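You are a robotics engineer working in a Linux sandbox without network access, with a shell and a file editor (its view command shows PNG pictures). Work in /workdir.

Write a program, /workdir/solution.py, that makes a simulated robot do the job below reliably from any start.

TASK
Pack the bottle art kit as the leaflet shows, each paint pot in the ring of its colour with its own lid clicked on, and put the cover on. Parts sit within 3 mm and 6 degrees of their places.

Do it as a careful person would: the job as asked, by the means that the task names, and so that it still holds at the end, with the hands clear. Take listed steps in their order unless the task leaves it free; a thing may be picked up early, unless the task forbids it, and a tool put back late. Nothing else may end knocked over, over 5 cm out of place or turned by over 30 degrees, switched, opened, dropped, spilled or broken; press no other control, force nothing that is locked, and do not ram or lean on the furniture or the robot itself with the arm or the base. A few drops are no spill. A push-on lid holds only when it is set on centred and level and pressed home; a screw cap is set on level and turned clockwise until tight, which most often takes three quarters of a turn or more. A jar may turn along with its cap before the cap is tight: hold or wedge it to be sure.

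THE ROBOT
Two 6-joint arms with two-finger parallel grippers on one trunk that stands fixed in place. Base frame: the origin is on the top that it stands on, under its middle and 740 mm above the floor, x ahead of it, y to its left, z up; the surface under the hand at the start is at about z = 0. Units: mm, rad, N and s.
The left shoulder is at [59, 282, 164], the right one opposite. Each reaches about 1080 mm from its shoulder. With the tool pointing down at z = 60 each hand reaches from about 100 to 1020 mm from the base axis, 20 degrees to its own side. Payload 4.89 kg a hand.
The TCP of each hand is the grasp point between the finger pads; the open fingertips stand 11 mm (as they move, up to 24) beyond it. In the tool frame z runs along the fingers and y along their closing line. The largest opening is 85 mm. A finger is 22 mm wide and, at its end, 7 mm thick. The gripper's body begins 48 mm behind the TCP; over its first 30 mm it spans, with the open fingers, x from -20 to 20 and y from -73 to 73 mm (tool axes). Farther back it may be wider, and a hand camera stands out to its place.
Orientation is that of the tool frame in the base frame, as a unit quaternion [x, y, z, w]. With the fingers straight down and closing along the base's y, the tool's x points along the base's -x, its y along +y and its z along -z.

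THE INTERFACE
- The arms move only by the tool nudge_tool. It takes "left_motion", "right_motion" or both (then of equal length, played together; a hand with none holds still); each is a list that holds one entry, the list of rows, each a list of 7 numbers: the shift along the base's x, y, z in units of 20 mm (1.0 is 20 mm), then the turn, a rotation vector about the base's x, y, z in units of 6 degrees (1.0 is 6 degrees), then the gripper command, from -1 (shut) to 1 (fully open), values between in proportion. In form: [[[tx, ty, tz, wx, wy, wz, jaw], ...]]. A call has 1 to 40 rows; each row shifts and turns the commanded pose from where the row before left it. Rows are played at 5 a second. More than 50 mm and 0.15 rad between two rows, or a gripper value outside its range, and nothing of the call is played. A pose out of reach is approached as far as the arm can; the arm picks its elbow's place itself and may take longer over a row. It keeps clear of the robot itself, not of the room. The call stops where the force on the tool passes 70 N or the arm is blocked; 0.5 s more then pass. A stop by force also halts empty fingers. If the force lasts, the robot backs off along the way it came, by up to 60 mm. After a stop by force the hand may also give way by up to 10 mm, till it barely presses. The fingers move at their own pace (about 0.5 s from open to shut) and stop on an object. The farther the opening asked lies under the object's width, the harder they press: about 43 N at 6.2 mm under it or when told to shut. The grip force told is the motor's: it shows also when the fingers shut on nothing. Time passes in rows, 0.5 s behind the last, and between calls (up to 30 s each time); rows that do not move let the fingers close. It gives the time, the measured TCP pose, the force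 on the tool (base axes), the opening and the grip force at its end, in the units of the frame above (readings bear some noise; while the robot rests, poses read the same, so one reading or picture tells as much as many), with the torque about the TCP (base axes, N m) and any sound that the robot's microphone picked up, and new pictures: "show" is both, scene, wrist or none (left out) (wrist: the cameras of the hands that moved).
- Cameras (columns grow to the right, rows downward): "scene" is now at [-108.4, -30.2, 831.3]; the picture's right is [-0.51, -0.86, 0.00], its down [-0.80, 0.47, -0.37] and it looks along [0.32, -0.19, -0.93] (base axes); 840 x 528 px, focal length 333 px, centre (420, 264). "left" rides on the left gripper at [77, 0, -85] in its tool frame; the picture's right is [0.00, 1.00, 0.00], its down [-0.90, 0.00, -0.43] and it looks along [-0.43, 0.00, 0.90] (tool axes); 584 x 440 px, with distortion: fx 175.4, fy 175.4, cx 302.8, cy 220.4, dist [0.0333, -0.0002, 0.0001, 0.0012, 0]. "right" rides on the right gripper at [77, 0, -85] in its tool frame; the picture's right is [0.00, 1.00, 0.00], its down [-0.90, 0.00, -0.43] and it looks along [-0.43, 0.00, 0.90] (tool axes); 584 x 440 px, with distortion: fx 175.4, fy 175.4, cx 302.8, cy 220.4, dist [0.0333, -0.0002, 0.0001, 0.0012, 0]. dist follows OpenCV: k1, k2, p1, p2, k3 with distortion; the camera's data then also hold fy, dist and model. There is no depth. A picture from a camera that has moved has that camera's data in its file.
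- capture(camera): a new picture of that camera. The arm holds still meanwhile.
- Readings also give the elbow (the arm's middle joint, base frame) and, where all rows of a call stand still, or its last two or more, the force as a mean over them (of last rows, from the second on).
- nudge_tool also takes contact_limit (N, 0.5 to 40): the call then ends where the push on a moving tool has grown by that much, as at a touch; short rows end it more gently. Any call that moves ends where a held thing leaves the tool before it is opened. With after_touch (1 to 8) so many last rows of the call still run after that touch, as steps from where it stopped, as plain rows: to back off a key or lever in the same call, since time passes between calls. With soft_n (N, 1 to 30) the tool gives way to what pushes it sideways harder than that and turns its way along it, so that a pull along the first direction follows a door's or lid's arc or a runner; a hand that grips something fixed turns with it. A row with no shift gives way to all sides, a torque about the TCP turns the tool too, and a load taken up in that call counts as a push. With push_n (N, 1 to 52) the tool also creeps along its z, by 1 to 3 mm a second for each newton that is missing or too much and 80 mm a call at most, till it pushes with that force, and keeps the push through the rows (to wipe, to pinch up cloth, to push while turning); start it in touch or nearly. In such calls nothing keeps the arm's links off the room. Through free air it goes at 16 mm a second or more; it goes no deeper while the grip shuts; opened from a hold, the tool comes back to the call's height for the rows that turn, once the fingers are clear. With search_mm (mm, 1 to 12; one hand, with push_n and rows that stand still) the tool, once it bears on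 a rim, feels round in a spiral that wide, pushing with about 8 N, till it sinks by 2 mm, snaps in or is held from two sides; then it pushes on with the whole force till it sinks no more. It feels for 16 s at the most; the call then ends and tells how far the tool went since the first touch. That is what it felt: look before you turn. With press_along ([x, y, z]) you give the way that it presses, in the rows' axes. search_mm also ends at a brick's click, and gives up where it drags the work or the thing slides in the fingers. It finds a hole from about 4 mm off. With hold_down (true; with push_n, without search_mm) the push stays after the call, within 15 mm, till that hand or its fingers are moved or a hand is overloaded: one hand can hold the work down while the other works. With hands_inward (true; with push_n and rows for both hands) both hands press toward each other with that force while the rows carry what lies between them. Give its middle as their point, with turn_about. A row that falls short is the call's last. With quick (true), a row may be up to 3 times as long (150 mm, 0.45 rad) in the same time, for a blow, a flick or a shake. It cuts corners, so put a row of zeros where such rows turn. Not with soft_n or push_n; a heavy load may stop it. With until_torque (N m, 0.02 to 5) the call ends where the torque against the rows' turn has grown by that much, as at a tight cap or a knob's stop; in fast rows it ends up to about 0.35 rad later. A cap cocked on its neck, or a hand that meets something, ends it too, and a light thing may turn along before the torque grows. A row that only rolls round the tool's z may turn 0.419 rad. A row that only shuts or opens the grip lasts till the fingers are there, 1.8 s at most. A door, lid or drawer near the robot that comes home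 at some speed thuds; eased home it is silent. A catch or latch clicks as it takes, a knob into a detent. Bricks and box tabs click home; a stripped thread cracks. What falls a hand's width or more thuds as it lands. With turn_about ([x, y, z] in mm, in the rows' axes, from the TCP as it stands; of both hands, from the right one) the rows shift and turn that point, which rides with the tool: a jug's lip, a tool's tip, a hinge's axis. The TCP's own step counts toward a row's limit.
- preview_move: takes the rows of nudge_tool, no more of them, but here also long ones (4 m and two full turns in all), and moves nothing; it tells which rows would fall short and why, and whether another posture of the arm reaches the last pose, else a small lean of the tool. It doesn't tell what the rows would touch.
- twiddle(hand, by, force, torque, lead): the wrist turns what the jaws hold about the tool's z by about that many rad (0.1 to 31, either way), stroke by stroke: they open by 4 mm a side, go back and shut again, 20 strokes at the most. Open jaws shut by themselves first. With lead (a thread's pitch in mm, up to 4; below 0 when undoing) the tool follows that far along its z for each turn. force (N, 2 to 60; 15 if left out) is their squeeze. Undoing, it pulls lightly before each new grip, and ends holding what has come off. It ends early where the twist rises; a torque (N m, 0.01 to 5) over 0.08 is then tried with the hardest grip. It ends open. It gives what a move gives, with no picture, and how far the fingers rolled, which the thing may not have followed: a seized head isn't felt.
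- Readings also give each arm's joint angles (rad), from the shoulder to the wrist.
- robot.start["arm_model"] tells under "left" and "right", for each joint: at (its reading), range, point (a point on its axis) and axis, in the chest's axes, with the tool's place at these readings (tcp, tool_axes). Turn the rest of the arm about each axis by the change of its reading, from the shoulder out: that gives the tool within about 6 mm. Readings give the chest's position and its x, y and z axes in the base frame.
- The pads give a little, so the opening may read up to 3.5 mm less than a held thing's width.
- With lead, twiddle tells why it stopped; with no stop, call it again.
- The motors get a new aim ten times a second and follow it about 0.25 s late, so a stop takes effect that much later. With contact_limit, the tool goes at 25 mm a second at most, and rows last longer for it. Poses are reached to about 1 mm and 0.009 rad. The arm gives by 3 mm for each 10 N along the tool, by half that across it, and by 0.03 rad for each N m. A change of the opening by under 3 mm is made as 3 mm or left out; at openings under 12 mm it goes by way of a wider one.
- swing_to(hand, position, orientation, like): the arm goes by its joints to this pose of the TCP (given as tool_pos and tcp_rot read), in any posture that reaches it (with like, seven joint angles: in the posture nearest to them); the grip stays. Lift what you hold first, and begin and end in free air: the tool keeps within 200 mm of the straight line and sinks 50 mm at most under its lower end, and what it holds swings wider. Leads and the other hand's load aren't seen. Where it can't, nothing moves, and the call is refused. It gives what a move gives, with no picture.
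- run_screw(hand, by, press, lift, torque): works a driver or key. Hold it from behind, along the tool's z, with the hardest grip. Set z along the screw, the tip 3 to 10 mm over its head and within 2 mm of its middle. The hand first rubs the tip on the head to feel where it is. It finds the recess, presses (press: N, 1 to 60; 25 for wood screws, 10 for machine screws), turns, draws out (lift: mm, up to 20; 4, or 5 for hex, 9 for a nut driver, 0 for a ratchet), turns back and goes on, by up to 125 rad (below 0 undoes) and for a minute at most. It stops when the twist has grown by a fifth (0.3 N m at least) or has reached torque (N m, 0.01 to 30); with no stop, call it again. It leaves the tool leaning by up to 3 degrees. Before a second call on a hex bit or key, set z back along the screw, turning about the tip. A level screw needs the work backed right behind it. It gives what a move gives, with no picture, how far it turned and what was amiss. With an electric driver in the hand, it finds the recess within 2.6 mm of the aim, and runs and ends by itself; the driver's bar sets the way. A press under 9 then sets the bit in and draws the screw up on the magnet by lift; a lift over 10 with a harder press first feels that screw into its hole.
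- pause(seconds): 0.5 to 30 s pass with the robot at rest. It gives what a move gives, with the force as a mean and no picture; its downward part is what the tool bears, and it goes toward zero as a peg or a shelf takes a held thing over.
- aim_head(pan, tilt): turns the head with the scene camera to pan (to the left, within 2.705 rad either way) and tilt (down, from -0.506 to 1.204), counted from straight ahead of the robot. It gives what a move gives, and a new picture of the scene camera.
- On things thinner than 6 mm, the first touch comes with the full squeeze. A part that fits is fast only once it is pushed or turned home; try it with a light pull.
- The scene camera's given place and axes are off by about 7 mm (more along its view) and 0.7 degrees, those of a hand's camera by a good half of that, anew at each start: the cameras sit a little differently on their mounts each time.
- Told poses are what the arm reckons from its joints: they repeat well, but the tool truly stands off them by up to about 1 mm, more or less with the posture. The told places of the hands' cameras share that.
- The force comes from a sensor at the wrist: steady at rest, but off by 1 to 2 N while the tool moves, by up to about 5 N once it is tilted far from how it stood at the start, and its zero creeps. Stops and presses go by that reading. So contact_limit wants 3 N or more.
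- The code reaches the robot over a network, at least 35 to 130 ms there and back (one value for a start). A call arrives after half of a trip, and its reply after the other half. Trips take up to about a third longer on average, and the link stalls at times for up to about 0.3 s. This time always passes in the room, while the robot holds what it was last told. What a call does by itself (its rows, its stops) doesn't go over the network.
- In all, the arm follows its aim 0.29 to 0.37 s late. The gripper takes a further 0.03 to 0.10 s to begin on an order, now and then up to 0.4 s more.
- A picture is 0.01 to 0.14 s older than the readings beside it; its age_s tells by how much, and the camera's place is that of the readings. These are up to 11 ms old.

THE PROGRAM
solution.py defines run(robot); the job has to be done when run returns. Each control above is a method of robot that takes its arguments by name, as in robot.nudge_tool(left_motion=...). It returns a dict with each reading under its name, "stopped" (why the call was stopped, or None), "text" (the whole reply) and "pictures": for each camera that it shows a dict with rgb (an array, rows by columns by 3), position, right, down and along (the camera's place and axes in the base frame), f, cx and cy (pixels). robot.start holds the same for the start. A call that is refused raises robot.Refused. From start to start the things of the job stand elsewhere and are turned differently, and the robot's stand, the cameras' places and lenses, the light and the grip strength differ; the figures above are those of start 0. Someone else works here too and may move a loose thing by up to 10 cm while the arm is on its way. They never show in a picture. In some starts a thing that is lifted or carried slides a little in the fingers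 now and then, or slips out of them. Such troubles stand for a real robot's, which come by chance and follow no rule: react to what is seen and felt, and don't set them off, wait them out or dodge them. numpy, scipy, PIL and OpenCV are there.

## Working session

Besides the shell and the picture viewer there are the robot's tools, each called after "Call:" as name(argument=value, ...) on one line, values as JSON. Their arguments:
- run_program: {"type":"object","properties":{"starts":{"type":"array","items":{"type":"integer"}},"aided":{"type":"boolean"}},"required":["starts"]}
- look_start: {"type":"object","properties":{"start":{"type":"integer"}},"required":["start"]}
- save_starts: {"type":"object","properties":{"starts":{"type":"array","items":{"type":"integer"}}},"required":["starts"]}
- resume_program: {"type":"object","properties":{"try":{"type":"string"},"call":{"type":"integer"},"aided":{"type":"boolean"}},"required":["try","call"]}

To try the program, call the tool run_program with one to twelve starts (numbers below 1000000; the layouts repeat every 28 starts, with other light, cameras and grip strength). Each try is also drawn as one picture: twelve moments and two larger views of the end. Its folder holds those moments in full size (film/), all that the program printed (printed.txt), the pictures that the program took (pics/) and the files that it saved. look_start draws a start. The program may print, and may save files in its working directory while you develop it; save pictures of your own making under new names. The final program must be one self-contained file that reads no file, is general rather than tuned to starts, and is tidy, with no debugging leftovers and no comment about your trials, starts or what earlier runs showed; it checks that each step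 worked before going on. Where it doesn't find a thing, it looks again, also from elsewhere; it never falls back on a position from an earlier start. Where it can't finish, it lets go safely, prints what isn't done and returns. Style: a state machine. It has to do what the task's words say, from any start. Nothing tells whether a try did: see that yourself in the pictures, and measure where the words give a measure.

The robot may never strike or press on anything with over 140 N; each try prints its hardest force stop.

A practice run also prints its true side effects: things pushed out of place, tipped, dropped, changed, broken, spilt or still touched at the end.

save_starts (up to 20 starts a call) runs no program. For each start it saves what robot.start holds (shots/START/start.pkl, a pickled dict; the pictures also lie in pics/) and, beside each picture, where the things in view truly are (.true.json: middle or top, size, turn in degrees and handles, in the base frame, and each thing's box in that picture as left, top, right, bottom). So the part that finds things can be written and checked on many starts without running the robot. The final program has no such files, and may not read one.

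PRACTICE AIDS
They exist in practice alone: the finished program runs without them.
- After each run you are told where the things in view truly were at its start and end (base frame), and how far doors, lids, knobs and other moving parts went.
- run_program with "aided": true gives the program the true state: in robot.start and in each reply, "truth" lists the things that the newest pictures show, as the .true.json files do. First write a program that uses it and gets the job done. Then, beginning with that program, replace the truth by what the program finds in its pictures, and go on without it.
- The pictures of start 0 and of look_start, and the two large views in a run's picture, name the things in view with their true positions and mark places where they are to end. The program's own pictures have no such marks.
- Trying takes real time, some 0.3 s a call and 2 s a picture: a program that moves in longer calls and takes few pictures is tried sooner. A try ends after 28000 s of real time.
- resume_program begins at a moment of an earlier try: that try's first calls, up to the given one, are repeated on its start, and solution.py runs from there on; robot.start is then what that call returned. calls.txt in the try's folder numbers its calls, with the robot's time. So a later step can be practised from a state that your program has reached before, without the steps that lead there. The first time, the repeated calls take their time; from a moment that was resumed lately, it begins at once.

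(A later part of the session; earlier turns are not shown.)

Call:
run_program(starts=[136,138,144,145,146,147,148,149], aided=true)

```text
start 136: the program ran to its end; ended at 621 s after 373 calls; force stops 0; side effects: none; picture: runs/033_start136/film.png
truly, at the start (base frame, mm): kit case middle [262.0, -178.0, 26.0], turned -90.0 degrees; blue kit pot middle [231.0, 61.0, 24.0], turned -103.0 degrees; yellow kit pot middle [66.0, -107.0, 15.0], turned 156.0 degrees; green kit pot middle [287.0, 123.0, 24.0], turned -22.0 degrees; red kit pot middle [123.0, 37.0, 15.0], turned 168.0 degrees; white kit pot middle [193.0, 194.0, 24.0], turned -48.0 degrees; black kit pot middle [297.0, 200.0, 24.0], turned -98.0 degrees; practice bottle middle [432.0, -110.0, 19.0], turned 124.0 degrees; sponge dauber middle [405.0, -201.0, 29.0], turned 99.0 degrees; orange kit brush middle [222.0, -447.0, 24.0], turned -90.0 degrees; purple kit brush middle [273.0, -447.0, 24.0], turned -90.0 degrees; clear kit cover middle [417.0, -458.0, 45.0], turned -90.0 degrees; blue kit pot lid middle [467.0, 95.0, 14.0], turned 91.0 degrees; yellow kit pot lid middle [356.0, 220.0, 14.0], turned 149.0 degrees; green kit pot lid middle [362.0, 28.0, 14.0], turned -10.0 degrees; red kit pot lid middle [456.0, -3.0, 14.0], turned -110.0 degrees
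truly, at the end (base frame, mm): kit case middle [263.0, -178.0, 26.0], turned -90.0 degrees; green kit pot middle [315.0, -176.0, 33.0], turned -23.0 degrees; black kit pot middle [269.0, -176.0, 33.0], turned 30.0 degrees; practice bottle middle [284.0, -268.0, 33.0], turned -90.0 degrees; sponge dauber middle [291.0, -219.0, 38.0], turned -96.0 degrees; orange kit brush middle [229.0, -182.0, 40.0], turned -90.0 degrees; purple kit brush middle [203.0, -182.0, 40.0], turned -89.0 degrees; clear kit cover middle [262.0, -178.0, 54.0], turned -90.0 degrees; blue kit pot lid middle [313.0, -82.0, 46.0], turned 91.0 degrees; yellow kit pot lid middle [315.0, -129.0, 46.0], turned -151.0 degrees; green kit pot lid middle [315.0, -176.0, 46.0], turned -144.0 degrees; red kit pot lid middle [268.0, -82.0, 46.0], turned -125.0 degrees; white kit pot lid middle [267.0, -129.0, 46.0], turned -135.0 degrees; black kit pot lid middle [269.0, -176.0, 46.0], turned 68.0 degrees; kit project board middle [337.0, -178.0, 14.0], turned -90.0 degrees; art kit leaflet middle [613.0, -221.0, 133.0], turned -91.0 degrees
Setback: the load has moved in the fingers.
Setback: the orange brush has shifted between the fingers.
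The kit is packed and covered.

start 138: the program ran to its end; ended at 786 s after 454 calls; force stops 0; side effects: none; picture: runs/033_start138/film.png
truly, at the start (base frame, mm): kit case middle [190.0, -164.0, 26.0], turned -1.0 degrees; blue kit pot middle [239.0, 223.0, 24.0], turned -2.0 degrees; yellow kit pot middle [90.0, 58.0, 15.0], turned 149.0 degrees; green kit pot middle [284.0, 277.0, 24.0], turned 134.0 degrees; red kit pot middle [216.0, 127.0, 24.0], turned 139.0 degrees; white kit pot middle [181.0, 187.0, 24.0], turned -104.0 degrees; black kit pot middle [277.0, 127.0, 24.0], turned 29.0 degrees; practice bottle middle [490.0, 235.0, 19.0], turned 178.0 degrees; sponge dauber middle [456.0, -170.0, 29.0], turned -82.0 degrees; orange kit brush middle [222.0, -347.0, 24.0], turned -90.0 degrees; purple kit brush middle [272.0, -347.0, 24.0], turned -90.0 degrees; clear kit cover middle [417.0, -358.0, 45.0], turned -90.0 degrees; blue kit pot lid middle [469.0, 94.0, 14.0], turned 105.0 degrees; yellow kit pot lid middle [357.0, 266.0, 14.0], turned -140.0 degrees; green kit pot lid middle [472.0, -30.0, 14.0], turned -2.0 degrees; red kit pot lid middle [419.0, -15.0, 14.0], turned 176.0 degrees
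truly, at the end (base frame, mm): kit case middle [191.0, -164.0, 26.0], turned -1.0 degrees; green kit pot middle [191.0, -112.0, 33.0], turned -138.0 degrees; black kit pot middle [190.0, -158.0, 33.0], turned -168.0 degrees; practice bottle middle [281.0, -144.0, 33.0], turned -1.0 degrees; sponge dauber middle [233.0, -136.0, 38.0], turned 52.0 degrees; orange kit brush middle [194.0, -198.0, 40.0], turned -1.0 degrees; purple kit brush middle [193.0, -224.0, 40.0], turned -1.0 degrees; clear kit cover middle [191.0, -164.0, 54.0], turned -1.0 degrees; blue kit pot lid middle [97.0, -110.0, 46.0], turned -106.0 degrees; yellow kit pot lid middle [144.0, -111.0, 46.0], turned -96.0 degrees; green kit pot lid middle [191.0, -112.0, 46.0], turned 20.0 degrees; red kit pot lid middle [96.0, -156.0, 46.0], turned -169.0 degrees; white kit pot lid middle [144.0, -157.0, 46.0], turned -72.0 degrees; black kit pot lid middle [190.0, -158.0, 46.0], turned 54.0 degrees; kit project board middle [337.0, -78.0, 14.0], turned -90.0 degrees
Setback: the blue lid has shifted between the fingers.
Setback: the blue lid has shifted between the fingers.
Setback: the white pot slipped out of the fingers.
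Setback: the white pot has shifted between the fingers.
The kit is packed and covered.

start 144: the program ran to its end; ended at 615 s after 367 calls; force stops 0; side effects: none; picture: runs/033_start144/film.png
truly, at the start (base frame, mm): kit case middle [262.0, -178.0, 26.0], turned -90.0 degrees; blue kit pot middle [241.0, 198.0, 24.0], turned 79.0 degrees; yellow kit pot middle [91.0, -6.0, 15.0], turned 77.0 degrees; green kit pot middle [318.0, 122.0, 24.0], turned 148.0 degrees; red kit pot middle [118.0, 66.0, 15.0], turned 125.0 degrees; white kit pot middle [175.0, 78.0, 24.0], turned -123.0 degrees; black kit pot middle [287.0, 12.0, 24.0], turned -90.0 degrees; practice bottle middle [434.0, -142.0, 19.0], turned 86.0 degrees; sponge dauber middle [469.0, -290.0, 29.0], turned 120.0 degrees; orange kit brush middle [222.0, -447.0, 24.0], turned -90.0 degrees; purple kit brush middle [273.0, -447.0, 24.0], turned -90.0 degrees; clear kit cover middle [417.0, -458.0, 45.0], turned -90.0 degrees; blue kit pot lid middle [393.0, -38.0, 14.0], turned -18.0 degrees; yellow kit pot lid middle [525.0, 124.0, 5.0], turned -3.0 degrees; green kit pot lid middle [381.0, 46.0, 14.0], turned 108.0 degrees; red kit pot lid middle [346.0, 224.0, 14.0], turned 3.0 degrees
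truly, at the end (base frame, mm): kit case middle [263.0, -178.0, 26.0], turned -90.0 degrees; green kit pot middle [315.0, -176.0, 33.0], turned 162.0 degrees; black kit pot middle [269.0, -176.0, 33.0], turned 55.0 degrees; practice bottle middle [283.0, -267.0, 33.0], turned -90.0 degrees; sponge dauber middle [291.0, -220.0, 38.0], turned -60.0 degrees; orange kit brush middle [229.0, -182.0, 40.0], turned -90.0 degrees; purple kit brush middle [203.0, -182.0, 40.0], turned -90.0 degrees; clear kit cover middle [263.0, -178.0, 54.0], turned -90.0 degrees; blue kit pot lid middle [314.0, -82.0, 46.0], turned 42.0 degrees; yellow kit pot lid middle [314.0, -129.0, 46.0], turned -4.0 degrees; green kit pot lid middle [315.0, -176.0, 46.0], turned -12.0 degrees; red kit pot lid middle [268.0, -82.0, 46.0], turned -72.0 degrees; white kit pot lid middle [268.0, -129.0, 46.0], turned 42.0 degrees; black kit pot lid middle [269.0, -176.0, 46.0], turned 154.0 degrees; kit project board middle [337.0, -178.0, 14.0], turned -90.0 degrees; art kit leaflet middle [617.0, -245.0, 133.0], turned -89.0 degrees
Setback: the orange brush has shifted between the fingers.
The kit is packed and covered.

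start 145: the program ran to its end; ended at 650 s after 376 calls; force stops 0; side effects: none; picture: runs/033_start145/film.png
truly, at the start (base frame, mm): kit case middle [262.0, -78.0, 26.0], turned -90.0 degrees; blue kit pot middle [337.0, 118.0, 24.0], turned -49.0 degrees; yellow kit pot middle [55.0, 136.0, 15.0], turned 168.0 degrees; green kit pot middle [118.0, 11.0, 15.0], turned 24.0 degrees; red kit pot middle [180.0, 224.0, 24.0], turned -173.0 degrees; black kit pot middle [274.0, 285.0, 24.0], turned -94.0 degrees; practice bottle middle [419.0, 17.0, 19.0], turned 178.0 degrees; sponge dauber middle [330.0, -273.0, 29.0], turned 104.0 degrees; orange kit brush middle [222.0, -348.0, 24.0], turned -90.0 degrees; purple kit brush middle [272.0, -348.0, 24.0], turned -90.0 degrees; clear kit cover middle [428.0, -433.0, 45.0], turned -172.0 degrees; blue kit pot lid middle [375.0, 287.0, 14.0], turned 69.0 degrees; yellow kit pot lid middle [520.0, 175.0, 10.0], turned -83.0 degrees; green kit pot lid middle [372.0, 168.0, 14.0], turned 11.0 degrees; red kit pot lid middle [422.0, -73.0, 14.0], turned -122.0 degrees; white kit pot lid middle [467.0, 204.0, 14.0], turned 34.0 degrees
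truly, at the end (base frame, mm): kit case middle [262.0, -78.0, 26.0], turned -90.0 degrees; blue kit pot middle [314.0, 18.0, 33.0], turned -4.0 degrees; black kit pot middle [268.0, -77.0, 33.0], turned 101.0 degrees; practice bottle middle [282.0, -167.0, 33.0], turned -90.0 degrees; sponge dauber middle [291.0, -119.0, 38.0], turned -80.0 degrees; orange kit brush middle [229.0, -82.0, 40.0], turned -90.0 degrees; purple kit brush middle [202.0, -82.0, 40.0], turned -90.0 degrees; clear kit cover middle [263.0, -78.0, 54.0], turned -90.0 degrees; blue kit pot lid middle [314.0, 18.0, 46.0], turned 114.0 degrees; yellow kit pot lid middle [314.0, -29.0, 46.0], turned -52.0 degrees; green kit pot lid middle [315.0, -76.0, 46.0], turned -109.0 degrees; red kit pot lid middle [268.0, 18.0, 46.0], turned -153.0 degrees; white kit pot lid middle [268.0, -29.0, 46.0], turned -59.0 degrees; black kit pot lid middle [268.0, -77.0, 46.0], turned 0.0 degrees; kit project board middle [337.0, -78.0, 14.0], turned -90.0 degrees; art kit leaflet middle [618.0, -86.0, 133.0], turned -88.0 degrees
Setback: the white pot has shifted between the fingers.
Setback: the sponge dauber slipped out of the fingers.
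Setback: the sponge dauber has shifted between the fingers.
The kit is packed and covered.

start 146: the program ran to its end; ended at 606 s after 349 calls; force stops 0; side effects: none; picture: runs/033_start146/film.png
truly, at the start (base frame, mm): kit case middle [127.0, -168.0, 24.0], turned -2.0 degrees; blue kit pot middle [234.0, 203.0, 24.0], turned -49.0 degrees; yellow kit pot middle [187.0, 144.0, 24.0], turned -173.0 degrees; green kit pot middle [331.0, 35.0, 24.0], turned 154.0 degrees; red kit pot middle [176.0, 219.0, 24.0], turned 43.0 degrees; white kit pot middle [170.0, 324.0, 24.0], turned -66.0 degrees; black kit pot middle [328.0, 101.0, 24.0], turned 36.0 degrees; practice bottle middle [341.0, -46.0, 19.0], turned 66.0 degrees; sponge dauber middle [440.0, -167.0, 29.0], turned -150.0 degrees; orange kit brush middle [204.0, -344.0, 24.0], turned -91.0 degrees; purple kit brush middle [254.0, -346.0, 24.0], turned -91.0 degrees; clear kit cover middle [370.0, -369.0, 45.0], turned -83.0 degrees; blue kit pot lid middle [442.0, 218.0, 14.0], turned 179.0 degrees; yellow kit pot lid middle [499.0, 231.0, 14.0], turned -100.0 degrees; green kit pot lid middle [448.0, 292.0, 14.0], turned -58.0 degrees; red kit pot lid middle [356.0, 186.0, 14.0], turned 118.0 degrees
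truly, at the end (base frame, mm): kit case middle [127.0, -167.0, 24.0], turned -2.0 degrees; green kit pot middle [128.0, -116.0, 31.0], turned -102.0 degrees; black kit pot middle [127.0, -161.0, 31.0], turned -130.0 degrees; practice bottle middle [218.0, -150.0, 37.0], turned -2.0 degrees; sponge dauber middle [169.0, -140.0, 39.0], turned 43.0 degrees; orange kit brush middle [131.0, -201.0, 39.0], turned -1.0 degrees; purple kit brush middle [129.0, -228.0, 39.0], turned -1.0 degrees; clear kit cover middle [126.0, -167.0, 52.0], turned -2.0 degrees; blue kit pot lid middle [33.0, -113.0, 38.0], turned -108.0 degrees; yellow kit pot lid middle [80.0, -114.0, 41.0], turned -26.0 degrees; green kit pot lid middle [127.0, -116.0, 44.0], turned -151.0 degrees; red kit pot lid middle [32.0, -160.0, 38.0], turned 86.0 degrees; white kit pot lid middle [79.0, -161.0, 41.0], turned -62.0 degrees; black kit pot lid middle [126.0, -161.0, 44.0], turned 7.0 degrees; kit project board middle [326.0, -78.0, 14.0], turned -91.0 degrees
The kit is packed and covered.

start 147: the program ran to its end; ended at 681 s after 376 calls; force stops 0; side effects: none; picture: runs/033_start147/film.png
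truly, at the start (base frame, mm): kit case middle [181.0, -153.0, 26.0], turned -180.0 degrees; blue kit pot middle [246.0, 231.0, 24.0], turned 54.0 degrees; yellow kit pot middle [196.0, 118.0, 24.0], turned -11.0 degrees; green kit pot middle [279.0, 296.0, 24.0], turned 141.0 degrees; red kit pot middle [41.0, 238.0, 15.0], turned -156.0 degrees; white kit pot middle [86.0, 122.0, 15.0], turned -88.0 degrees; black kit pot middle [287.0, 112.0, 24.0], turned -90.0 degrees; practice bottle middle [511.0, 208.0, 19.0], turned -119.0 degrees; sponge dauber middle [471.0, -193.0, 29.0], turned -163.0 degrees; orange kit brush middle [222.0, -348.0, 24.0], turned -90.0 degrees; purple kit brush middle [272.0, -348.0, 24.0], turned -90.0 degrees; clear kit cover middle [463.0, -411.0, 45.0], turned -10.0 degrees; blue kit pot lid middle [445.0, 1.0, 14.0], turned -63.0 degrees; yellow kit pot lid middle [394.0, 269.0, 14.0], turned 87.0 degrees; green kit pot lid middle [387.0, 182.0, 14.0], turned 71.0 degrees; red kit pot lid middle [461.0, 57.0, 14.0], turned 27.0 degrees
truly, at the end (base frame, mm): kit case middle [182.0, -153.0, 26.0], turned -180.0 degrees; practice bottle middle [92.0, -174.0, 33.0], turned -180.0 degrees; sponge dauber middle [139.0, -181.0, 38.0], turned -13.0 degrees; orange kit brush middle [177.0, -118.0, 40.0], turned -180.0 degrees; purple kit brush middle [177.0, -93.0, 40.0], turned -180.0 degrees; clear kit cover middle [181.0, -153.0, 54.0], turned 180.0 degrees; blue kit pot lid middle [277.0, -203.0, 46.0], turned -18.0 degrees; yellow kit pot lid middle [231.0, -203.0, 46.0], turned 133.0 degrees; green kit pot lid middle [183.0, -203.0, 46.0], turned -94.0 degrees; red kit pot lid middle [277.0, -156.0, 46.0], turned 57.0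 degrees; white kit pot lid middle [230.0, -157.0, 46.0], turned 29.0 degrees; black kit pot lid middle [183.0, -157.0, 46.0], turned 38.0 degrees; kit project board middle [337.0, -78.0, 14.0], turned -90.0 degrees; art kit leaflet middle [610.0, -82.0, 133.0], turned -89.0 degrees
Setback: the yellow pot has shifted between the fingers.
Setback: the white bottle slipped out of the fingers.
The kit is packed and covered.

start 148: the program ran to its end; ended at 572 s after 339 calls; force stops 0; side effects: none; picture: runs/033_start148/film.png
truly, at the start (base frame, mm): kit case middle [262.0, 22.0, 26.0], turned -90.0 degrees; blue kit pot middle [302.0, 277.0, 24.0], turned 150.0 degrees; yellow kit pot middle [53.0, 264.0, 15.0], turned 18.0 degrees; green kit pot middle [108.0, 113.0, 15.0], turned 40.0 degrees; red kit pot middle [1.0, 179.0, 15.0], turned 77.0 degrees; white kit pot middle [190.0, 290.0, 24.0], turned -81.0 degrees; black kit pot middle [238.0, 327.0, 24.0], turned -115.0 degrees; practice bottle middle [444.0, 71.0, 19.0], turned -149.0 degrees; sponge dauber middle [381.0, -75.0, 29.0], turned -80.0 degrees; orange kit brush middle [222.0, -248.0, 24.0], turned -90.0 degrees; purple kit brush middle [272.0, -248.0, 24.0], turned -90.0 degrees; clear kit cover middle [494.0, -316.0, 45.0], turned 8.0 degrees; blue kit pot lid middle [363.0, 314.0, 14.0], turned 82.0 degrees; yellow kit pot lid middle [500.0, 349.0, 14.0], turned 167.0 degrees; green kit pot lid middle [427.0, 155.0, 14.0], turned 14.0 degrees; red kit pot lid middle [436.0, 352.0, 14.0], turned 83.0 degrees
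truly, at the end (base frame, mm): kit case middle [262.0, 23.0, 26.0], turned -90.0 degrees; blue kit pot middle [314.0, 119.0, 33.0], turned -166.0 degrees; black kit pot middle [268.0, 24.0, 33.0], turned 79.0 degrees; practice bottle middle [283.0, -68.0, 33.0], turned -90.0 degrees; sponge dauber middle [290.0, -19.0, 38.0], turned 85.0 degrees; orange kit brush middle [228.0, 18.0, 40.0], turned -90.0 degrees; purple kit brush middle [202.0, 18.0, 40.0], turned -90.0 degrees; clear kit cover middle [263.0, 22.0, 54.0], turned 90.0 degrees; blue kit pot lid middle [314.0, 119.0, 46.0], turned 82.0 degrees; yellow kit pot lid middle [314.0, 71.0, 46.0], turned -88.0 degrees; green kit pot lid middle [314.0, 24.0, 46.0], turned -106.0 degrees; red kit pot lid middle [268.0, 118.0, 46.0], turned 38.0 degrees; white kit pot lid middle [268.0, 70.0, 46.0], turned -120.0 degrees; black kit pot lid middle [268.0, 24.0, 46.0], turned 109.0 degrees; kit project board middle [337.0, 22.0, 14.0], turned -90.0 degrees; art kit leaflet middle [607.0, 22.0, 133.0], turned -90.0 degrees
The kit is packed and covered.

start 149: the program ran to its end; ended at 571 s after 337 calls; force stops 0; side effects: none; picture: runs/033_start149/film.png
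truly, at the start (base frame, mm): kit case middle [262.0, -78.0, 26.0], turned -90.0 degrees; blue kit pot middle [265.0, 300.0, 24.0], turned -75.0 degrees; yellow kit pot middle [168.0, 177.0, 24.0], turned 33.0 degrees; green kit pot middle [306.0, 208.0, 24.0], turned -60.0 degrees; red kit pot middle [203.0, 127.0, 24.0], turned 81.0 degrees; white kit pot middle [215.0, 325.0, 24.0], turned -160.0 degrees; black kit pot middle [323.0, 302.0, 24.0], turned 124.0 degrees; practice bottle middle [441.0, -47.0, 19.0], turned 60.0 degrees; sponge dauber middle [452.0, -161.0, 29.0], turned -39.0 degrees; orange kit brush middle [222.0, -348.0, 24.0], turned -90.0 degrees; purple kit brush middle [272.0, -348.0, 24.0], turned -90.0 degrees; clear kit cover middle [480.0, -473.0, 42.0], turned -158.0 degrees; blue kit pot lid middle [481.0, 219.0, 14.0], turned 136.0 degrees; yellow kit pot lid middle [386.0, 221.0, 14.0], turned -170.0 degrees; green kit pot lid middle [373.0, 86.0, 14.0], turned -76.0 degrees; red kit pot lid middle [423.0, 323.0, 14.0], turned 124.0 degrees
truly, at the end (base frame, mm): kit case middle [262.0, -78.0, 26.0], turned -90.0 degrees; green kit pot middle [314.0, -77.0, 33.0], turned -58.0 degrees; black kit pot middle [268.0, -77.0, 33.0], turned -40.0 degrees; practice bottle middle [283.0, -167.0, 33.0], turned -90.0 degrees; sponge dauber middle [290.0, -119.0, 38.0], turned 125.0 degrees; orange kit brush middle [228.0, -82.0, 40.0], turned -90.0 degrees; purple kit brush middle [202.0, -81.0, 40.0], turned -90.0 degrees; clear kit cover middle [263.0, -77.0, 54.0], turned -90.0 degrees; blue kit pot lid middle [313.0, 18.0, 46.0], turned -164.0 degrees; yellow kit pot lid middle [314.0, -29.0, 46.0], turned -124.0 degrees; green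 kit pot lid middle [314.0, -77.0, 46.0], turned 164.0 degrees; red kit pot lid middle [268.0, 18.0, 46.0], turned 64.0 degrees; white kit pot lid middle [268.0, -29.0, 46.0], turned -165.0 degrees; black kit pot lid middle [268.0, -77.0, 46.0], turned -27.0 degrees; kit project board middle [337.0, -78.0, 14.0], turned -90.0 degrees; art kit leaflet middle [607.0, -78.0, 133.0], turned -90.0 degrees
The kit is packed and covered.
```

```bash
cd /workdir && python3 endcheck.py 033 && cat endcheck.py && grep -hE 'SETBACK|LOST|STUCK|SHORT' runs/033_*/log.txt | cut -c1-150
```

```text
033_start136 grl 1.4/-0.4 yel 1.4/-0.3 bll 1.4/-0.3 rel 1.0/-0.2 spd 1.0/-0.1 whb 0.0/0.4 pub 1.0/-0.6/1 orb 1.0/-0.7 clc 1.0/0.0
033_start138 grl 1.0/-0.3 yel 1.2/0.1 bll 1.4/0.4 rel 1.3/0.4 spd 0.8/-0.3 whb 0.6/-0.1 pub 1.9/-0.7 orb 1.3/-0.7 clc 0.2/-0.0
033_start144 grl 1.4/-0.3 yel 1.0/-0.3 bll 1.0/-0.4 rel 1.0/-0.4 spd 0.0/0.1 whb 1.4/0.6 pub 1.0/-0.7 orb 1.0/-0.7 clc 0.0/-0.0
033_start145 grl 2.2/-0.3 yel 1.4/-0.2 bll 1.4/-0.0 whl 1.4/-0.2 rel 1.4/-0.1 spd 1.4/-0.1 whb 1.4/0.3 pub 1.0/-0.7 orb 1.4/-0.7 clc 1.0/0.0
033_start146 grl 0.5/-0.2 yel 0.5/-0.3 bll 0.4/-0.4 rel 1.6/-0.4 spd 0.5/0.4 whb 1.3/0.9 pub 0.9/-0.0/1 orb 1.1/-0.1/1 clc 0.7/0.0
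033_start147 grl 1.0/-0.3 yel 1.4/-0.2 bll 1.0/-0.2 rel 2.0/-0.2 spd 1.0/-0.0 whb 0.0/0.4 pub 0.0/-0.8 orb 1.0/-0.7 clc 1.0/-0.0
033_start148 grl 1.0/-0.4 yel 1.0/-0.3 bll 1.4/-0.3 rel 1.0/-0.2 spd 0.0/-0.1 whb 1.0/0.4 pub 0.0/-0.6 orb 0.0/-0.7 clc 1.5/-0.0
033_start149 grl 1.0/-0.4 yel 1.5/-0.4 bll 1.0/-0.5 rel 1.5/-0.4 spd 1.0/-0.0 whb 1.0/0.5 pub 2.0/-0.6 orb 1.0/-0.6 clc 1.5/-0.0
from devlib import *
import sys,glob,os
for run in sorted(os.path.basename(r) for r in glob.glob(f'runs/{sys.argv[1]}*')):
    R=load(run); T={}
    for _,_,r in R:
        for t in r.get('truth') or []: T[t['name']]=t
    d=dumps(run)[-1]; w=world_of(d)
    c=T['kit case']; Rm=swing(Z,w.case.pose[:3,2])@turn(c['yaw']*DEG*Z)
    case=shift(c['centre'])@Rm@shift(0,0,4)
    out=[]
    for p in w.parts:
        if p.kind is POT: continue
        t=T.get(true_name(p))
        if t is None: continue
        loc=carry(inverse(case),np.array(t['centre'],float))-carry(p.place,p.kind.middle)
        dy=(t['yaw']-c['yaw']+90)%180-90 if p.kind in (BOTTLE,BRUSH,COVER) else 0
        out.append(f"{p.colour[:2]}{p.kind.name[0]} {np.hypot(*loc[:2]):.1f}/{loc[2]:.1f}"+(f'/{dy:.0f}' if dy else ''))
    print(run,' '.join(out))
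LOST black pot
SETBACK 177 the load has moved in the fingers
LOST white pot
SETBACK 331 the orange brush has shifted between the fingers
LOST yellow pot
SETBACK 145 the blue lid has shifted between the fingers
SETBACK 159 the blue lid has shifted between the fingers
SETBACK 209 the white pot slipped out of the fingers
LOST white pot
SETBACK 275 the white pot has shifted between the fingers
LOST black pot
SETBACK 325 the orange brush has shifted between the fingers
SETBACK 168 the white pot has shifted between the fingers
SETBACK 273 the sponge dauber slipped out of the fingers
LOST sponge dauber
SETBACK 290 the sponge dauber has shifted between the fingers
LOST black pot
SETBACK 75 the yellow pot has shifted between the fingers
SETBACK 302 the white bottle slipped out of the fingers
LOST white bottle
```

View /workdir/runs/033_start138/film.png

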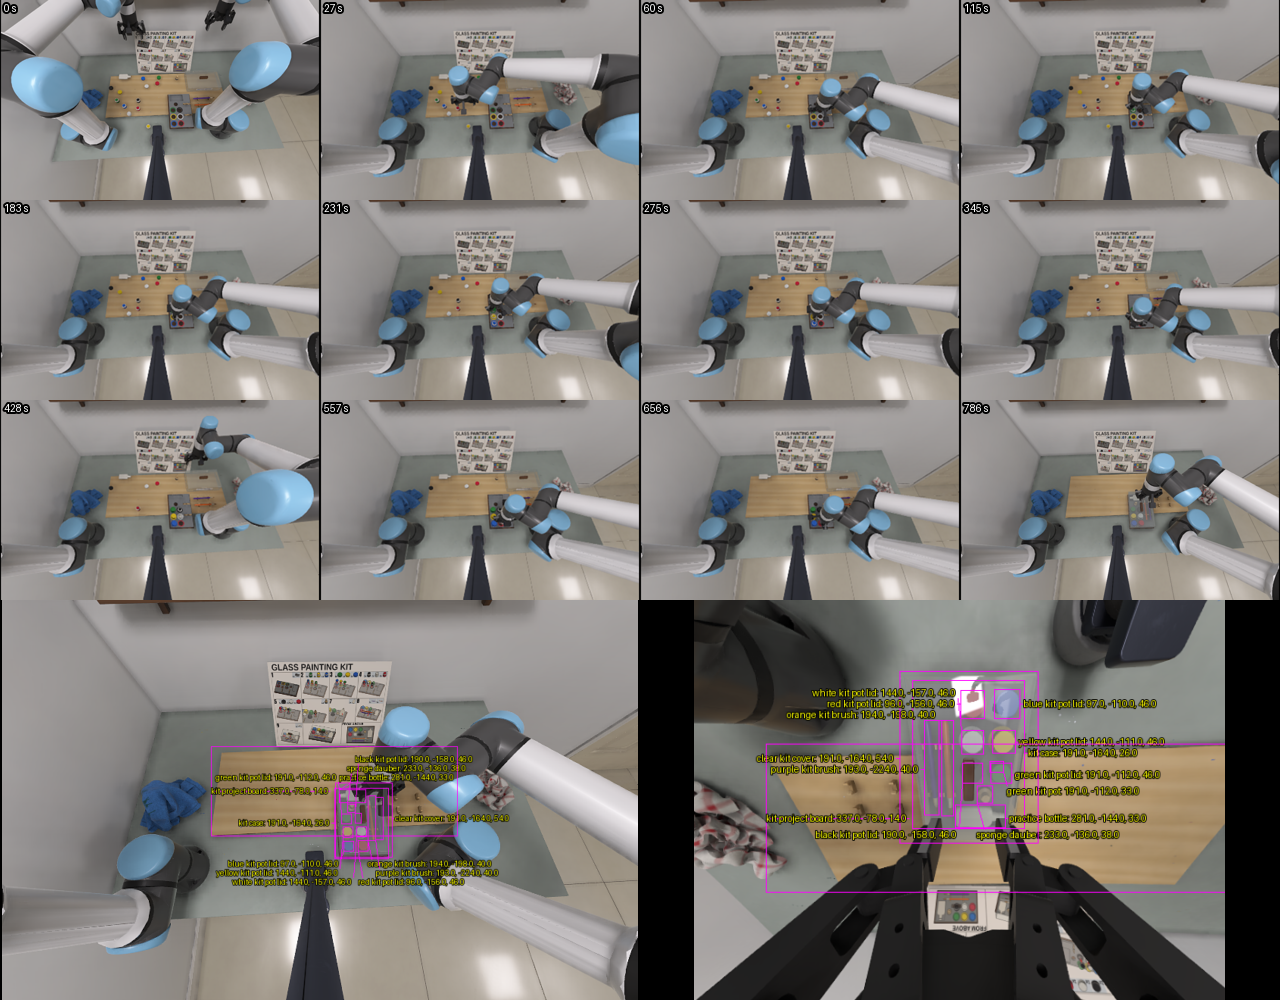

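```bash
cd /workdir && cat build.py && rm -rf src_v2 && cp -r src src_v2 && python3 build.py final && wc solution.py && awk '{l=length($0); if(l>140)a++; else if(l>130)b++; else if(l>120)c++} END{print a,b,c}' solution.py && python3 - <<'E'
import ast,re,collections
s=open('solution.py').read(); t=ast.parse(s)
names=collections.Counter(re.findall(r'[A-Za-z_]\w*',s))
defs=set()
for n in ast.walk(t):
    if isinstance(n,(ast.FunctionDef,ast.ClassDef)): defs.add(n.name)
    if isinstance(n,ast.Name) and isinstance(n.ctx,ast.Store): defs.add(n.id)
    if isinstance(n,ast.Attribute) and isinstance(n.ctx,ast.Store): defs.add(n.attr)
    if isinstance(n,ast.arg): defs.add(n.arg)
print([d for d in defs if names[d]<2])
for f in ast.walk(t):
    if isinstance(f,ast.FunctionDef):
        st={n.id for n in ast.walk(f) if isinstance(n,ast.Name) and isinstance(n.ctx,ast.Store)}|{a.arg for a in f.args.args}
        ld={n.id for n in ast.walk(f) if isinstance(n,ast.Name) and isinstance(n.ctx,ast.Load)}
        if st-ld-{'_','self'}: print(f.name,st-ld)
st={n.attr for n in ast.walk(t) if isinstance(n,ast.Attribute) and isinstance(n.ctx,ast.Store)}
ld={n.attr for n in ast.walk(t) if isinstance(n,ast.Attribute) and isinstance(n.ctx,ast.Load)}
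print(st-ld)
E
grep -nE 'LOG|DBG|DUMP|REC|TRUE' solution.py; python3 build.py dev
```

```text
import sys,glob,re
# build.py final | dev [body]
mode=sys.argv[1]
src=''.join(open(f).read() for f in sorted(glob.glob('/workdir/src/p*.py')))
if mode=='final':
    src=''.join(l for l in src.splitlines(True) if not l.rstrip().endswith('#DBG'))
else:
    src+=open('/workdir/dev_rec.py').read()
    src+=open(sys.argv[2]).read() if len(sys.argv)>2 else '\n_run=run\ndef run(robot):\n    global REC\n    REC=Recorder(robot)\n    _run(REC)\n'
open('/workdir/solution.py','w').write(src)
  2191  14577 116598 solution.py
18 31 59
['sharp', '__str__', 'run']
blend {'x', 'y'}
split {'x', 'y'}
outline {'eye'}
__init__ {'sharp', '_'}
{'error', 'trust'}
```

Call:
run_program(starts=[150,151,152,153,154,155,156,157], aided=true)

```text
start 150: the program ran to its end; ended at 671 s after 397 calls; force stops 0; side effects: none; picture: runs/034_start150/film.png
truly, at the start (base frame, mm): kit case middle [225.0, -113.0, 26.0], turned 173.0 degrees; blue kit pot middle [251.0, 303.0, 24.0], turned -113.0 degrees; yellow kit pot middle [221.0, 152.0, 24.0], turned 105.0 degrees; green kit pot middle [307.0, 229.0, 24.0], turned 8.0 degrees; red kit pot middle [170.0, 98.0, 24.0], turned -130.0 degrees; white kit pot middle [76.0, 65.0, 15.0], turned -33.0 degrees; black kit pot middle [341.0, 38.0, 24.0], turned -167.0 degrees; practice bottle middle [432.0, -43.0, 19.0], turned -138.0 degrees; sponge dauber middle [419.0, -184.0, 29.0], turned 26.0 degrees; orange kit brush middle [222.0, -348.0, 24.0], turned -90.0 degrees; purple kit brush middle [272.0, -348.0, 24.0], turned -90.0 degrees; clear kit cover middle [480.0, -451.0, 42.0], turned -155.0 degrees; blue kit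 pot lid middle [516.0, 175.0, 11.0], turned 104.0 degrees; yellow kit pot lid middle [394.0, 321.0, 14.0], turned -41.0 degrees; green kit pot lid middle [457.0, 330.0, 14.0], turned -39.0 degrees; red kit pot lid middle [397.0, 60.0, 14.0], turned 98.0 degrees
truly, at the end (base frame, mm): kit case middle [225.0, -113.0, 26.0], turned 173.0 degrees; black kit pot middle [225.0, -117.0, 33.0], turned -23.0 degrees; practice bottle middle [134.0, -122.0, 33.0], turned 173.0 degrees; sponge dauber middle [180.0, -135.0, 38.0], turned 169.0 degrees; orange kit brush middle [226.0, -78.0, 40.0], turned 173.0 degrees; purple kit brush middle [228.0, -52.0, 40.0], turned 173.0 degrees; clear kit cover middle [226.0, -113.0, 54.0], turned -7.0 degrees; blue kit pot lid middle [314.0, -175.0, 46.0], turned 113.0 degrees; yellow kit pot lid middle [267.0, -169.0, 46.0], turned -33.0 degrees; green kit pot lid middle [221.0, -163.0, 46.0], turned 147.0 degrees; red kit pot lid middle [319.0, -129.0, 46.0], turned 49.0 degrees; white kit pot lid middle [273.0, -123.0, 46.0], turned 98.0 degrees; black kit pot lid middle [225.0, -117.0, 46.0], turned -21.0 degrees; kit project board middle [337.0, -78.0, 14.0], turned -90.0 degrees; art kit leaflet middle [607.0, -78.0, 133.0], turned -90.0 degrees
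Setback: the white lid has shifted between the fingers.
Setback: the white bottle slipped out of the fingers.
Setback: the clear cover slipped out of the fingers.
The kit is packed and covered.

start 151: the program ran to its end; ended at 729 s after 434 calls; force stops 0; side effects: none; picture: runs/034_start151/film.png
truly, at the start (base frame, mm): kit case middle [154.0, -140.0, 25.0], turned -177.0 degrees; blue kit pot middle [225.0, 9.0, 24.0], turned 42.0 degrees; yellow kit pot middle [115.0, 103.0, 15.0], turned 138.0 degrees; green kit pot middle [287.0, 62.0, 24.0], turned -112.0 degrees; red kit pot middle [148.0, 70.0, 14.0], turned 90.0 degrees; white kit pot middle [185.0, 213.0, 24.0], turned -137.0 degrees; black kit pot middle [288.0, 2.0, 24.0], turned 113.0 degrees; practice bottle middle [407.0, 6.0, 19.0], turned 12.0 degrees; sponge dauber middle [329.0, -140.0, 29.0], turned 149.0 degrees; orange kit brush middle [222.0, -348.0, 24.0], turned -90.0 degrees; purple kit brush middle [272.0, -348.0, 24.0], turned -90.0 degrees; clear kit cover middle [417.0, -358.0, 45.0], turned -90.0 degrees; blue kit pot lid middle [357.0, 205.0, 14.0], turned 176.0 degrees; yellow kit pot lid middle [502.0, 193.0, 14.0], turned 36.0 degrees; green kit pot lid middle [476.0, 266.0, 14.0], turned 60.0 degrees; red kit pot lid middle [451.0, 95.0, 14.0], turned 14.0 degrees
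truly, at the end (base frame, mm): kit case middle [154.0, -140.0, 25.0], turned -177.0 degrees; green kit pot middle [156.0, -190.0, 32.0], turned 163.0 degrees; practice bottle middle [65.0, -165.0, 26.0], turned -177.0 degrees; sponge dauber middle [113.0, -170.0, 35.0], turned -73.0 degrees; orange kit brush middle [147.0, -106.0, 39.0], turned -177.0 degrees; purple kit brush middle [146.0, -79.0, 39.0], turned -177.0 degrees; clear kit cover middle [151.0, -140.0, 53.0], turned 3.0 degrees; blue kit pot lid middle [249.0, -186.0, 51.0], turned -148.0 degrees; yellow kit pot lid middle [202.0, -188.0, 48.0], turned -171.0 degrees; green kit pot lid middle [155.0, -190.0, 45.0], turned -100.0 degrees; red kit pot lid middle [248.0, -139.0, 51.0], turned -29.0 degrees; white kit pot lid middle [201.0, -141.0, 48.0], turned 14.0 degrees; black kit pot lid middle [153.0, -144.0, 45.0], turned 165.0 degrees; kit project board middle [337.0, -78.0, 14.0], turned -90.0 degrees
Setback: the case is not where it was.
Setback: the case is not where it was.
The kit is packed and covered.

start 152: the program ran to its end; ended at 671 s after 370 calls; force stops 0; side effects: none; picture: runs/034_start152/film.png
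truly, at the start (base frame, mm): kit case middle [262.0, -178.0, 26.0], turned -90.0 degrees; blue kit pot middle [228.0, 48.0, 24.0], turned -160.0 degrees; yellow kit pot middle [202.0, 0.0, 24.0], turned -96.0 degrees; green kit pot middle [225.0, 154.0, 24.0], turned -168.0 degrees; red kit pot middle [130.0, -6.0, 15.0], turned 116.0 degrees; white kit pot middle [89.0, 123.0, 15.0], turned 102.0 degrees; black kit pot middle [327.0, 205.0, 24.0], turned -114.0 degrees; practice bottle middle [407.0, -117.0, 19.0], turned -164.0 degrees; sponge dauber middle [409.0, -198.0, 29.0], turned -130.0 degrees; purple kit brush middle [273.0, -447.0, 24.0], turned -90.0 degrees; clear kit cover middle [417.0, -458.0, 45.0], turned -90.0 degrees; blue kit pot lid middle [516.0, 117.0, 11.0], turned -130.0 degrees; yellow kit pot lid middle [475.0, 49.0, 14.0], turned 160.0 degrees; green kit pot lid middle [357.0, 12.0, 14.0], turned -90.0 degrees; red kit pot lid middle [409.0, 31.0, 14.0], turned 127.0 degrees; white kit pot lid middle [439.0, 138.0, 14.0], turned 53.0 degrees
truly, at the end (base frame, mm): kit case middle [263.0, -178.0, 26.0], turned -90.0 degrees; green kit pot middle [315.0, -177.0, 33.0], turned -167.0 degrees; black kit pot middle [269.0, -176.0, 33.0], turned 35.0 degrees; practice bottle middle [283.0, -267.0, 33.0], turned -90.0 degrees; sponge dauber middle [291.0, -220.0, 38.0], turned 25.0 degrees; orange kit brush middle [229.0, -182.0, 40.0], turned -90.0 degrees; purple kit brush middle [203.0, -182.0, 40.0], turned -90.0 degrees; clear kit cover middle [263.0, -178.0, 54.0], turned -90.0 degrees; blue kit pot lid middle [314.0, -82.0, 46.0], turned -72.0 degrees; yellow kit pot lid middle [314.0, -129.0, 46.0], turned -156.0 degrees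; green kit pot lid middle [315.0, -177.0, 46.0], turned 150.0 degrees; red kit pot lid middle [268.0, -82.0, 46.0], turned 22.0 degrees; white kit pot lid middle [268.0, -129.0, 46.0], turned 39.0 degrees; black kit pot lid middle [269.0, -176.0, 46.0], turned 166.0 degrees; kit project board middle [337.0, -178.0, 14.0], turned -90.0 degrees; art kit leaflet middle [624.0, -221.0, 133.0], turned -91.0 degrees
Setback: the arm was held up on its way.
Setback: no way is free for the white bottle.
Setback: no way is free for the white bottle.
Setback: the white bottle did not come down on the board.
Setback: the white bottle did not come down on the board.
Setback: the white bottle did not come down on the board.
Setback: the white bottle did not come down on the board.
The kit is packed and covered.

start 153: the program ran to its end; ended at 620 s after 379 calls; force stops 0; side effects: none; picture: runs/034_start153/film.png
truly, at the start (base frame, mm): kit case middle [262.0, -78.0, 26.0], turned -90.0 degrees; blue kit pot middle [305.0, 302.0, 24.0], turned 63.0 degrees; yellow kit pot middle [147.0, 129.0, 15.0], turned -140.0 degrees; green kit pot middle [337.0, 247.0, 24.0], turned -21.0 degrees; red kit pot middle [194.0, 229.0, 24.0], turned -25.0 degrees; white kit pot middle [210.0, 339.0, 24.0], turned 7.0 degrees; black kit pot middle [284.0, 254.0, 24.0], turned -8.0 degrees; practice bottle middle [441.0, -37.0, 19.0], turned 113.0 degrees; sponge dauber middle [452.0, -107.0, 29.0], turned -151.0 degrees; orange kit brush middle [222.0, -348.0, 24.0], turned -90.0 degrees; purple kit brush middle [272.0, -348.0, 24.0], turned -90.0 degrees; clear kit cover middle [417.0, -358.0, 45.0], turned -90.0 degrees; blue kit pot lid middle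 [415.0, 49.0, 14.0], turned -165.0 degrees; yellow kit pot lid middle [471.0, 251.0, 14.0], turned 38.0 degrees; green kit pot lid middle [474.0, 47.0, 14.0], turned 6.0 degrees; red kit pot lid middle [512.0, 195.0, 12.0], turned 112.0 degrees
truly, at the end (base frame, mm): kit case middle [262.0, -78.0, 26.0], turned -90.0 degrees; blue kit pot middle [314.0, 18.0, 33.0], turned 109.0 degrees; green kit pot middle [314.0, -76.0, 33.0], turned -21.0 degrees; black kit pot middle [268.0, -76.0, 33.0], turned -171.0 degrees; practice bottle middle [283.0, -168.0, 33.0], turned -90.0 degrees; sponge dauber middle [291.0, -119.0, 38.0], turned 11.0 degrees; orange kit brush middle [229.0, -82.0, 40.0], turned -90.0 degrees; purple kit brush middle [203.0, -83.0, 40.0], turned -90.0 degrees; clear kit cover middle [262.0, -77.0, 54.0], turned -90.0 degrees; blue kit pot lid middle [314.0, 18.0, 46.0], turned -123.0 degrees; yellow kit pot lid middle [314.0, -29.0, 46.0], turned 83.0 degrees; green kit pot lid middle [314.0, -76.0, 46.0], turned -54.0 degrees; red kit pot lid middle [267.0, 17.0, 46.0], turned 70.0 degrees; white kit pot lid middle [267.0, -29.0, 46.0], turned -45.0 degrees; black kit pot lid middle [268.0, -76.0, 46.0], turned 121.0 degrees; kit project board middle [337.0, -78.0, 14.0], turned -90.0 degrees
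Setback: the fingers did not close on the blue lid.
Setback: the white lid has shifted between the fingers.
Setback: the white lid has shifted between the fingers.
The kit is packed and covered.

start 154: the program ran to its end; ended at 567 s after 334 calls; force stops 0; side effects: none; picture: runs/034_start154/film.png
truly, at the start (base frame, mm): kit case middle [166.0, -158.0, 26.0], turned 88.0 degrees; blue kit pot middle [263.0, 124.0, 24.0], turned 90.0 degrees; yellow kit pot middle [200.0, 26.0, 24.0], turned 101.0 degrees; green kit pot middle [299.0, 13.0, 24.0], turned 150.0 degrees; red kit pot middle [173.0, 134.0, 24.0], turned 10.0 degrees; white kit pot middle [180.0, 221.0, 24.0], turned 42.0 degrees; black kit pot middle [244.0, 209.0, 24.0], turned 82.0 degrees; practice bottle middle [434.0, -15.0, 19.0], turned 98.0 degrees; sponge dauber middle [420.0, -355.0, 29.0], turned -163.0 degrees; purple kit brush middle [272.0, -448.0, 24.0], turned -90.0 degrees; clear kit cover middle [490.0, -515.0, 45.0], turned -5.0 degrees; blue kit pot lid middle [440.0, 75.0, 14.0], turned 58.0 degrees; yellow kit pot lid middle [397.0, -161.0, 14.0], turned -108.0 degrees; green kit pot lid middle [404.0, -93.0, 14.0], turned 35.0 degrees; red kit pot lid middle [512.0, 102.0, 12.0], turned 39.0 degrees; white kit pot lid middle [441.0, 232.0, 14.0], turned 47.0 degrees
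truly, at the end (base frame, mm): kit case middle [164.0, -157.0, 26.0], turned 88.0 degrees; blue kit pot middle [110.0, -250.0, 27.0], turned -153.0 degrees; green kit pot middle [113.0, -156.0, 27.0], turned -17.0 degrees; practice bottle middle [145.0, -67.0, 30.0], turned 88.0 degrees; sponge dauber middle [137.0, -115.0, 35.0], turned 119.0 degrees; orange kit brush middle [196.0, -154.0, 43.0], turned 88.0 degrees; purple kit brush middle [222.0, -155.0, 46.0], turned 88.0 degrees; clear kit cover middle [161.0, -157.0, 53.0], turned 88.0 degrees; blue kit pot lid middle [108.0, -250.0, 39.0], turned -110.0 degrees; yellow kit pot lid middle [109.0, -203.0, 40.0], turned -155.0 degrees; green kit pot lid middle [112.0, -156.0, 40.0], turned -57.0 degrees; red kit pot lid middle [154.0, -251.0, 45.0], turned -87.0 degrees; white kit pot lid middle [156.0, -205.0, 45.0], turned 0.0 degrees; black kit pot lid middle [157.0, -157.0, 45.0], turned -105.0 degrees; kit project board middle [337.0, -178.0, 14.0], turned -90.0 degrees
The kit is packed and covered.

start 155: the program ran to its end; ended at 591 s after 347 calls; force stops 0; side effects: none; picture: runs/034_start155/film.png
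truly, at the start (base frame, mm): kit case middle [262.0, -78.0, 26.0], turned -90.0 degrees; blue kit pot middle [129.0, -2.0, 15.0], turned -126.0 degrees; yellow kit pot middle [202.0, 308.0, 24.0], turned 151.0 degrees; green kit pot middle [271.0, 292.0, 24.0], turned -62.0 degrees; red kit pot middle [59.0, 111.0, 15.0], turned -66.0 degrees; white kit pot middle [114.0, 134.0, 15.0], turned -89.0 degrees; black kit pot middle [287.0, 112.0, 24.0], turned -90.0 degrees; practice bottle middle [412.0, 39.0, 19.0], turned 69.0 degrees; sponge dauber middle [478.0, -266.0, 29.0], turned 107.0 degrees; orange kit brush middle [222.0, -348.0, 24.0], turned -90.0 degrees; purple kit brush middle [272.0, -348.0, 24.0], turned -90.0 degrees; clear kit cover middle [463.0, -397.0, 45.0], turned 175.0 degrees; blue kit pot lid middle [513.0, 188.0, 12.0], turned 165.0 degrees; yellow kit pot lid middle [350.0, 156.0, 14.0], turned 159.0 degrees; green kit pot lid middle [438.0, 176.0, 14.0], turned 21.0 degrees; red kit pot lid middle [422.0, 112.0, 14.0], turned -90.0 degrees
truly, at the end (base frame, mm): kit case middle [262.0, -78.0, 26.0], turned -90.0 degrees; practice bottle middle [282.0, -168.0, 33.0], turned -90.0 degrees; sponge dauber middle [290.0, -120.0, 38.0], turned 2.0 degrees; orange kit brush middle [229.0, -82.0, 40.0], turned -90.0 degrees; purple kit brush middle [202.0, -82.0, 40.0], turned -90.0 degrees; clear kit cover middle [263.0, -78.0, 54.0], turned -90.0 degrees; blue kit pot lid middle [314.0, 18.0, 46.0], turned -131.0 degrees; yellow kit pot lid middle [314.0, -29.0, 46.0], turned -155.0 degrees; green kit pot lid middle [314.0, -76.0, 46.0], turned -100.0 degrees; red kit pot lid middle [267.0, 17.0, 46.0], turned -135.0 degrees;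 white kit pot lid middle [268.0, -29.0, 46.0], turned -78.0 degrees; black kit pot lid middle [268.0, -77.0, 46.0], turned 157.0 degrees; kit project board middle [337.0, -78.0, 14.0], turned -90.0 degrees; art kit leaflet middle [610.0, -77.0, 133.0], turned -89.0 degrees
The kit is packed and covered.

start 156: the program ran to its end; ended at 612 s after 356 calls; force stops 0; side effects: none; picture: runs/034_start156/film.png
truly, at the start (base frame, mm): kit case middle [262.0, -78.0, 26.0], turned -90.0 degrees; blue kit pot middle [305.0, 120.0, 24.0], turned -80.0 degrees; yellow kit pot middle [187.0, 280.0, 24.0], turned -55.0 degrees; green kit pot middle [311.0, 245.0, 24.0], turned 19.0 degrees; red kit pot middle [107.0, 92.0, 15.0], turned -153.0 degrees; white kit pot middle [127.0, 196.0, 15.0], turned 159.0 degrees; black kit pot middle [241.0, 172.0, 24.0], turned -58.0 degrees; practice bottle middle [457.0, -26.0, 19.0], turned -11.0 degrees; sponge dauber middle [415.0, -184.0, 29.0], turned -35.0 degrees; orange kit brush middle [222.0, -348.0, 24.0], turned -90.0 degrees; purple kit brush middle [272.0, -348.0, 24.0], turned -90.0 degrees; clear kit cover middle [417.0, -358.0, 45.0], turned -90.0 degrees; blue kit pot lid middle [372.0, 265.0, 14.0], turned -8.0 degrees; yellow kit pot lid middle [471.0, 83.0, 14.0], turned 150.0 degrees; green kit pot lid middle [388.0, -1.0, 14.0], turned -99.0 degrees; red kit pot lid middle [416.0, 172.0, 14.0], turned 132.0 degrees
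truly, at the end (base frame, mm): kit case middle [262.0, -77.0, 26.0], turned -90.0 degrees; practice bottle middle [283.0, -168.0, 33.0], turned -90.0 degrees; sponge dauber middle [291.0, -120.0, 38.0], turned 130.0 degrees; orange kit brush middle [228.0, -82.0, 40.0], turned -89.0 degrees; purple kit brush middle [202.0, -82.0, 40.0], turned -90.0 degrees; clear kit cover middle [263.0, -77.0, 54.0], turned -90.0 degrees; blue kit pot lid middle [314.0, 18.0, 46.0], turned 36.0 degrees; yellow kit pot lid middle [314.0, -29.0, 46.0], turned 150.0 degrees; green kit pot lid middle [314.0, -76.0, 46.0], turned 141.0 degrees; red kit pot lid middle [267.0, 18.0, 46.0], turned 87.0 degrees; white kit pot lid middle [267.0, -29.0, 46.0], turned 136.0 degrees; black kit pot lid middle [268.0, -76.0, 46.0], turned -140.0 degrees; kit project board middle [337.0, -78.0, 14.0], turned -90.0 degrees; art kit leaflet middle [625.0, -123.0, 133.0], turned -90.0 degrees
Setback: the fingers did not close on the blue pot.
The kit is packed and covered.

start 157: the program ran to its end; ended at 696 s after 460 calls; force stops 0; side effects: none; picture: runs/034_start157/film.png
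truly, at the start (base frame, mm): kit case middle [211.0, -107.0, 26.0], turned -90.0 degrees; blue kit pot middle [241.0, 102.0, 24.0], turned 178.0 degrees; yellow kit pot middle [-4.0, 119.0, 15.0], turned 166.0 degrees; green kit pot middle [279.0, 301.0, 24.0], turned -167.0 degrees; red kit pot middle [67.0, 166.0, 15.0], turned -24.0 degrees; white kit pot middle [112.0, 112.0, 15.0], turned -108.0 degrees; black kit pot middle [310.0, 87.0, 24.0], turned 26.0 degrees; practice bottle middle [407.0, -40.0, 19.0], turned -56.0 degrees; sponge dauber middle [324.0, -126.0, 29.0], turned -114.0 degrees; orange kit brush middle [222.0, -348.0, 24.0], turned -90.0 degrees; purple kit brush middle [272.0, -348.0, 24.0], turned -90.0 degrees; clear kit cover middle [417.0, -358.0, 45.0], turned -90.0 degrees; blue kit pot lid middle [439.0, 105.0, 14.0], turned 174.0 degrees; yellow kit pot lid middle [376.0, 78.0, 14.0], turned 13.0 degrees; green kit pot lid middle [421.0, 182.0, 14.0], turned 134.0 degrees; red kit pot lid middle [499.0, 175.0, 14.0], turned -173.0 degrees
truly, at the end (base frame, mm): kit case middle [211.0, -107.0, 26.0], turned -90.0 degrees; green kit pot middle [263.0, -105.0, 33.0], turned -165.0 degrees; black kit pot middle [217.0, -105.0, 33.0], turned -123.0 degrees; practice bottle middle [233.0, -196.0, 33.0], turned -89.0 degrees; sponge dauber middle [239.0, -148.0, 38.0], turned 51.0 degrees; orange kit brush middle [177.0, -111.0, 40.0], turned -90.0 degrees; purple kit brush middle [151.0, -111.0, 40.0], turned -90.0 degrees; clear kit cover middle [211.0, -106.0, 54.0], turned -90.0 degrees; blue kit pot lid middle [262.0, -11.0, 46.0], turned -80.0 degrees; yellow kit pot lid middle [262.0, -58.0, 46.0], turned -3.0 degrees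; green kit pot lid middle [263.0, -105.0, 46.0], turned 15.0 degrees; red kit pot lid middle [216.0, -11.0, 46.0], turned -144.0 degrees; white kit pot lid middle [216.0, -58.0, 46.0], turned 147.0 degrees; black kit pot lid middle [217.0, -105.0, 46.0], turned 64.0 degrees; kit project board middle [337.0, -78.0, 14.0], turned -90.0 degrees; art kit leaflet middle [622.0, -99.0, 133.0], turned -92.0 degrees
Setback: the fingers did not close on the yellow lid.
Setback: the white pot keeps meeting the rim of its seat.
Setback: no way is free for the white bottle.
Setback: no way is free for the white bottle.
Setback: the white bottle did not come down on the board.
Setback: the white bottle did not come down on the board.
Setback: the white bottle did not come down on the board.
Setback: the white bottle did not come down on the board.
The kit is packed and covered.
```

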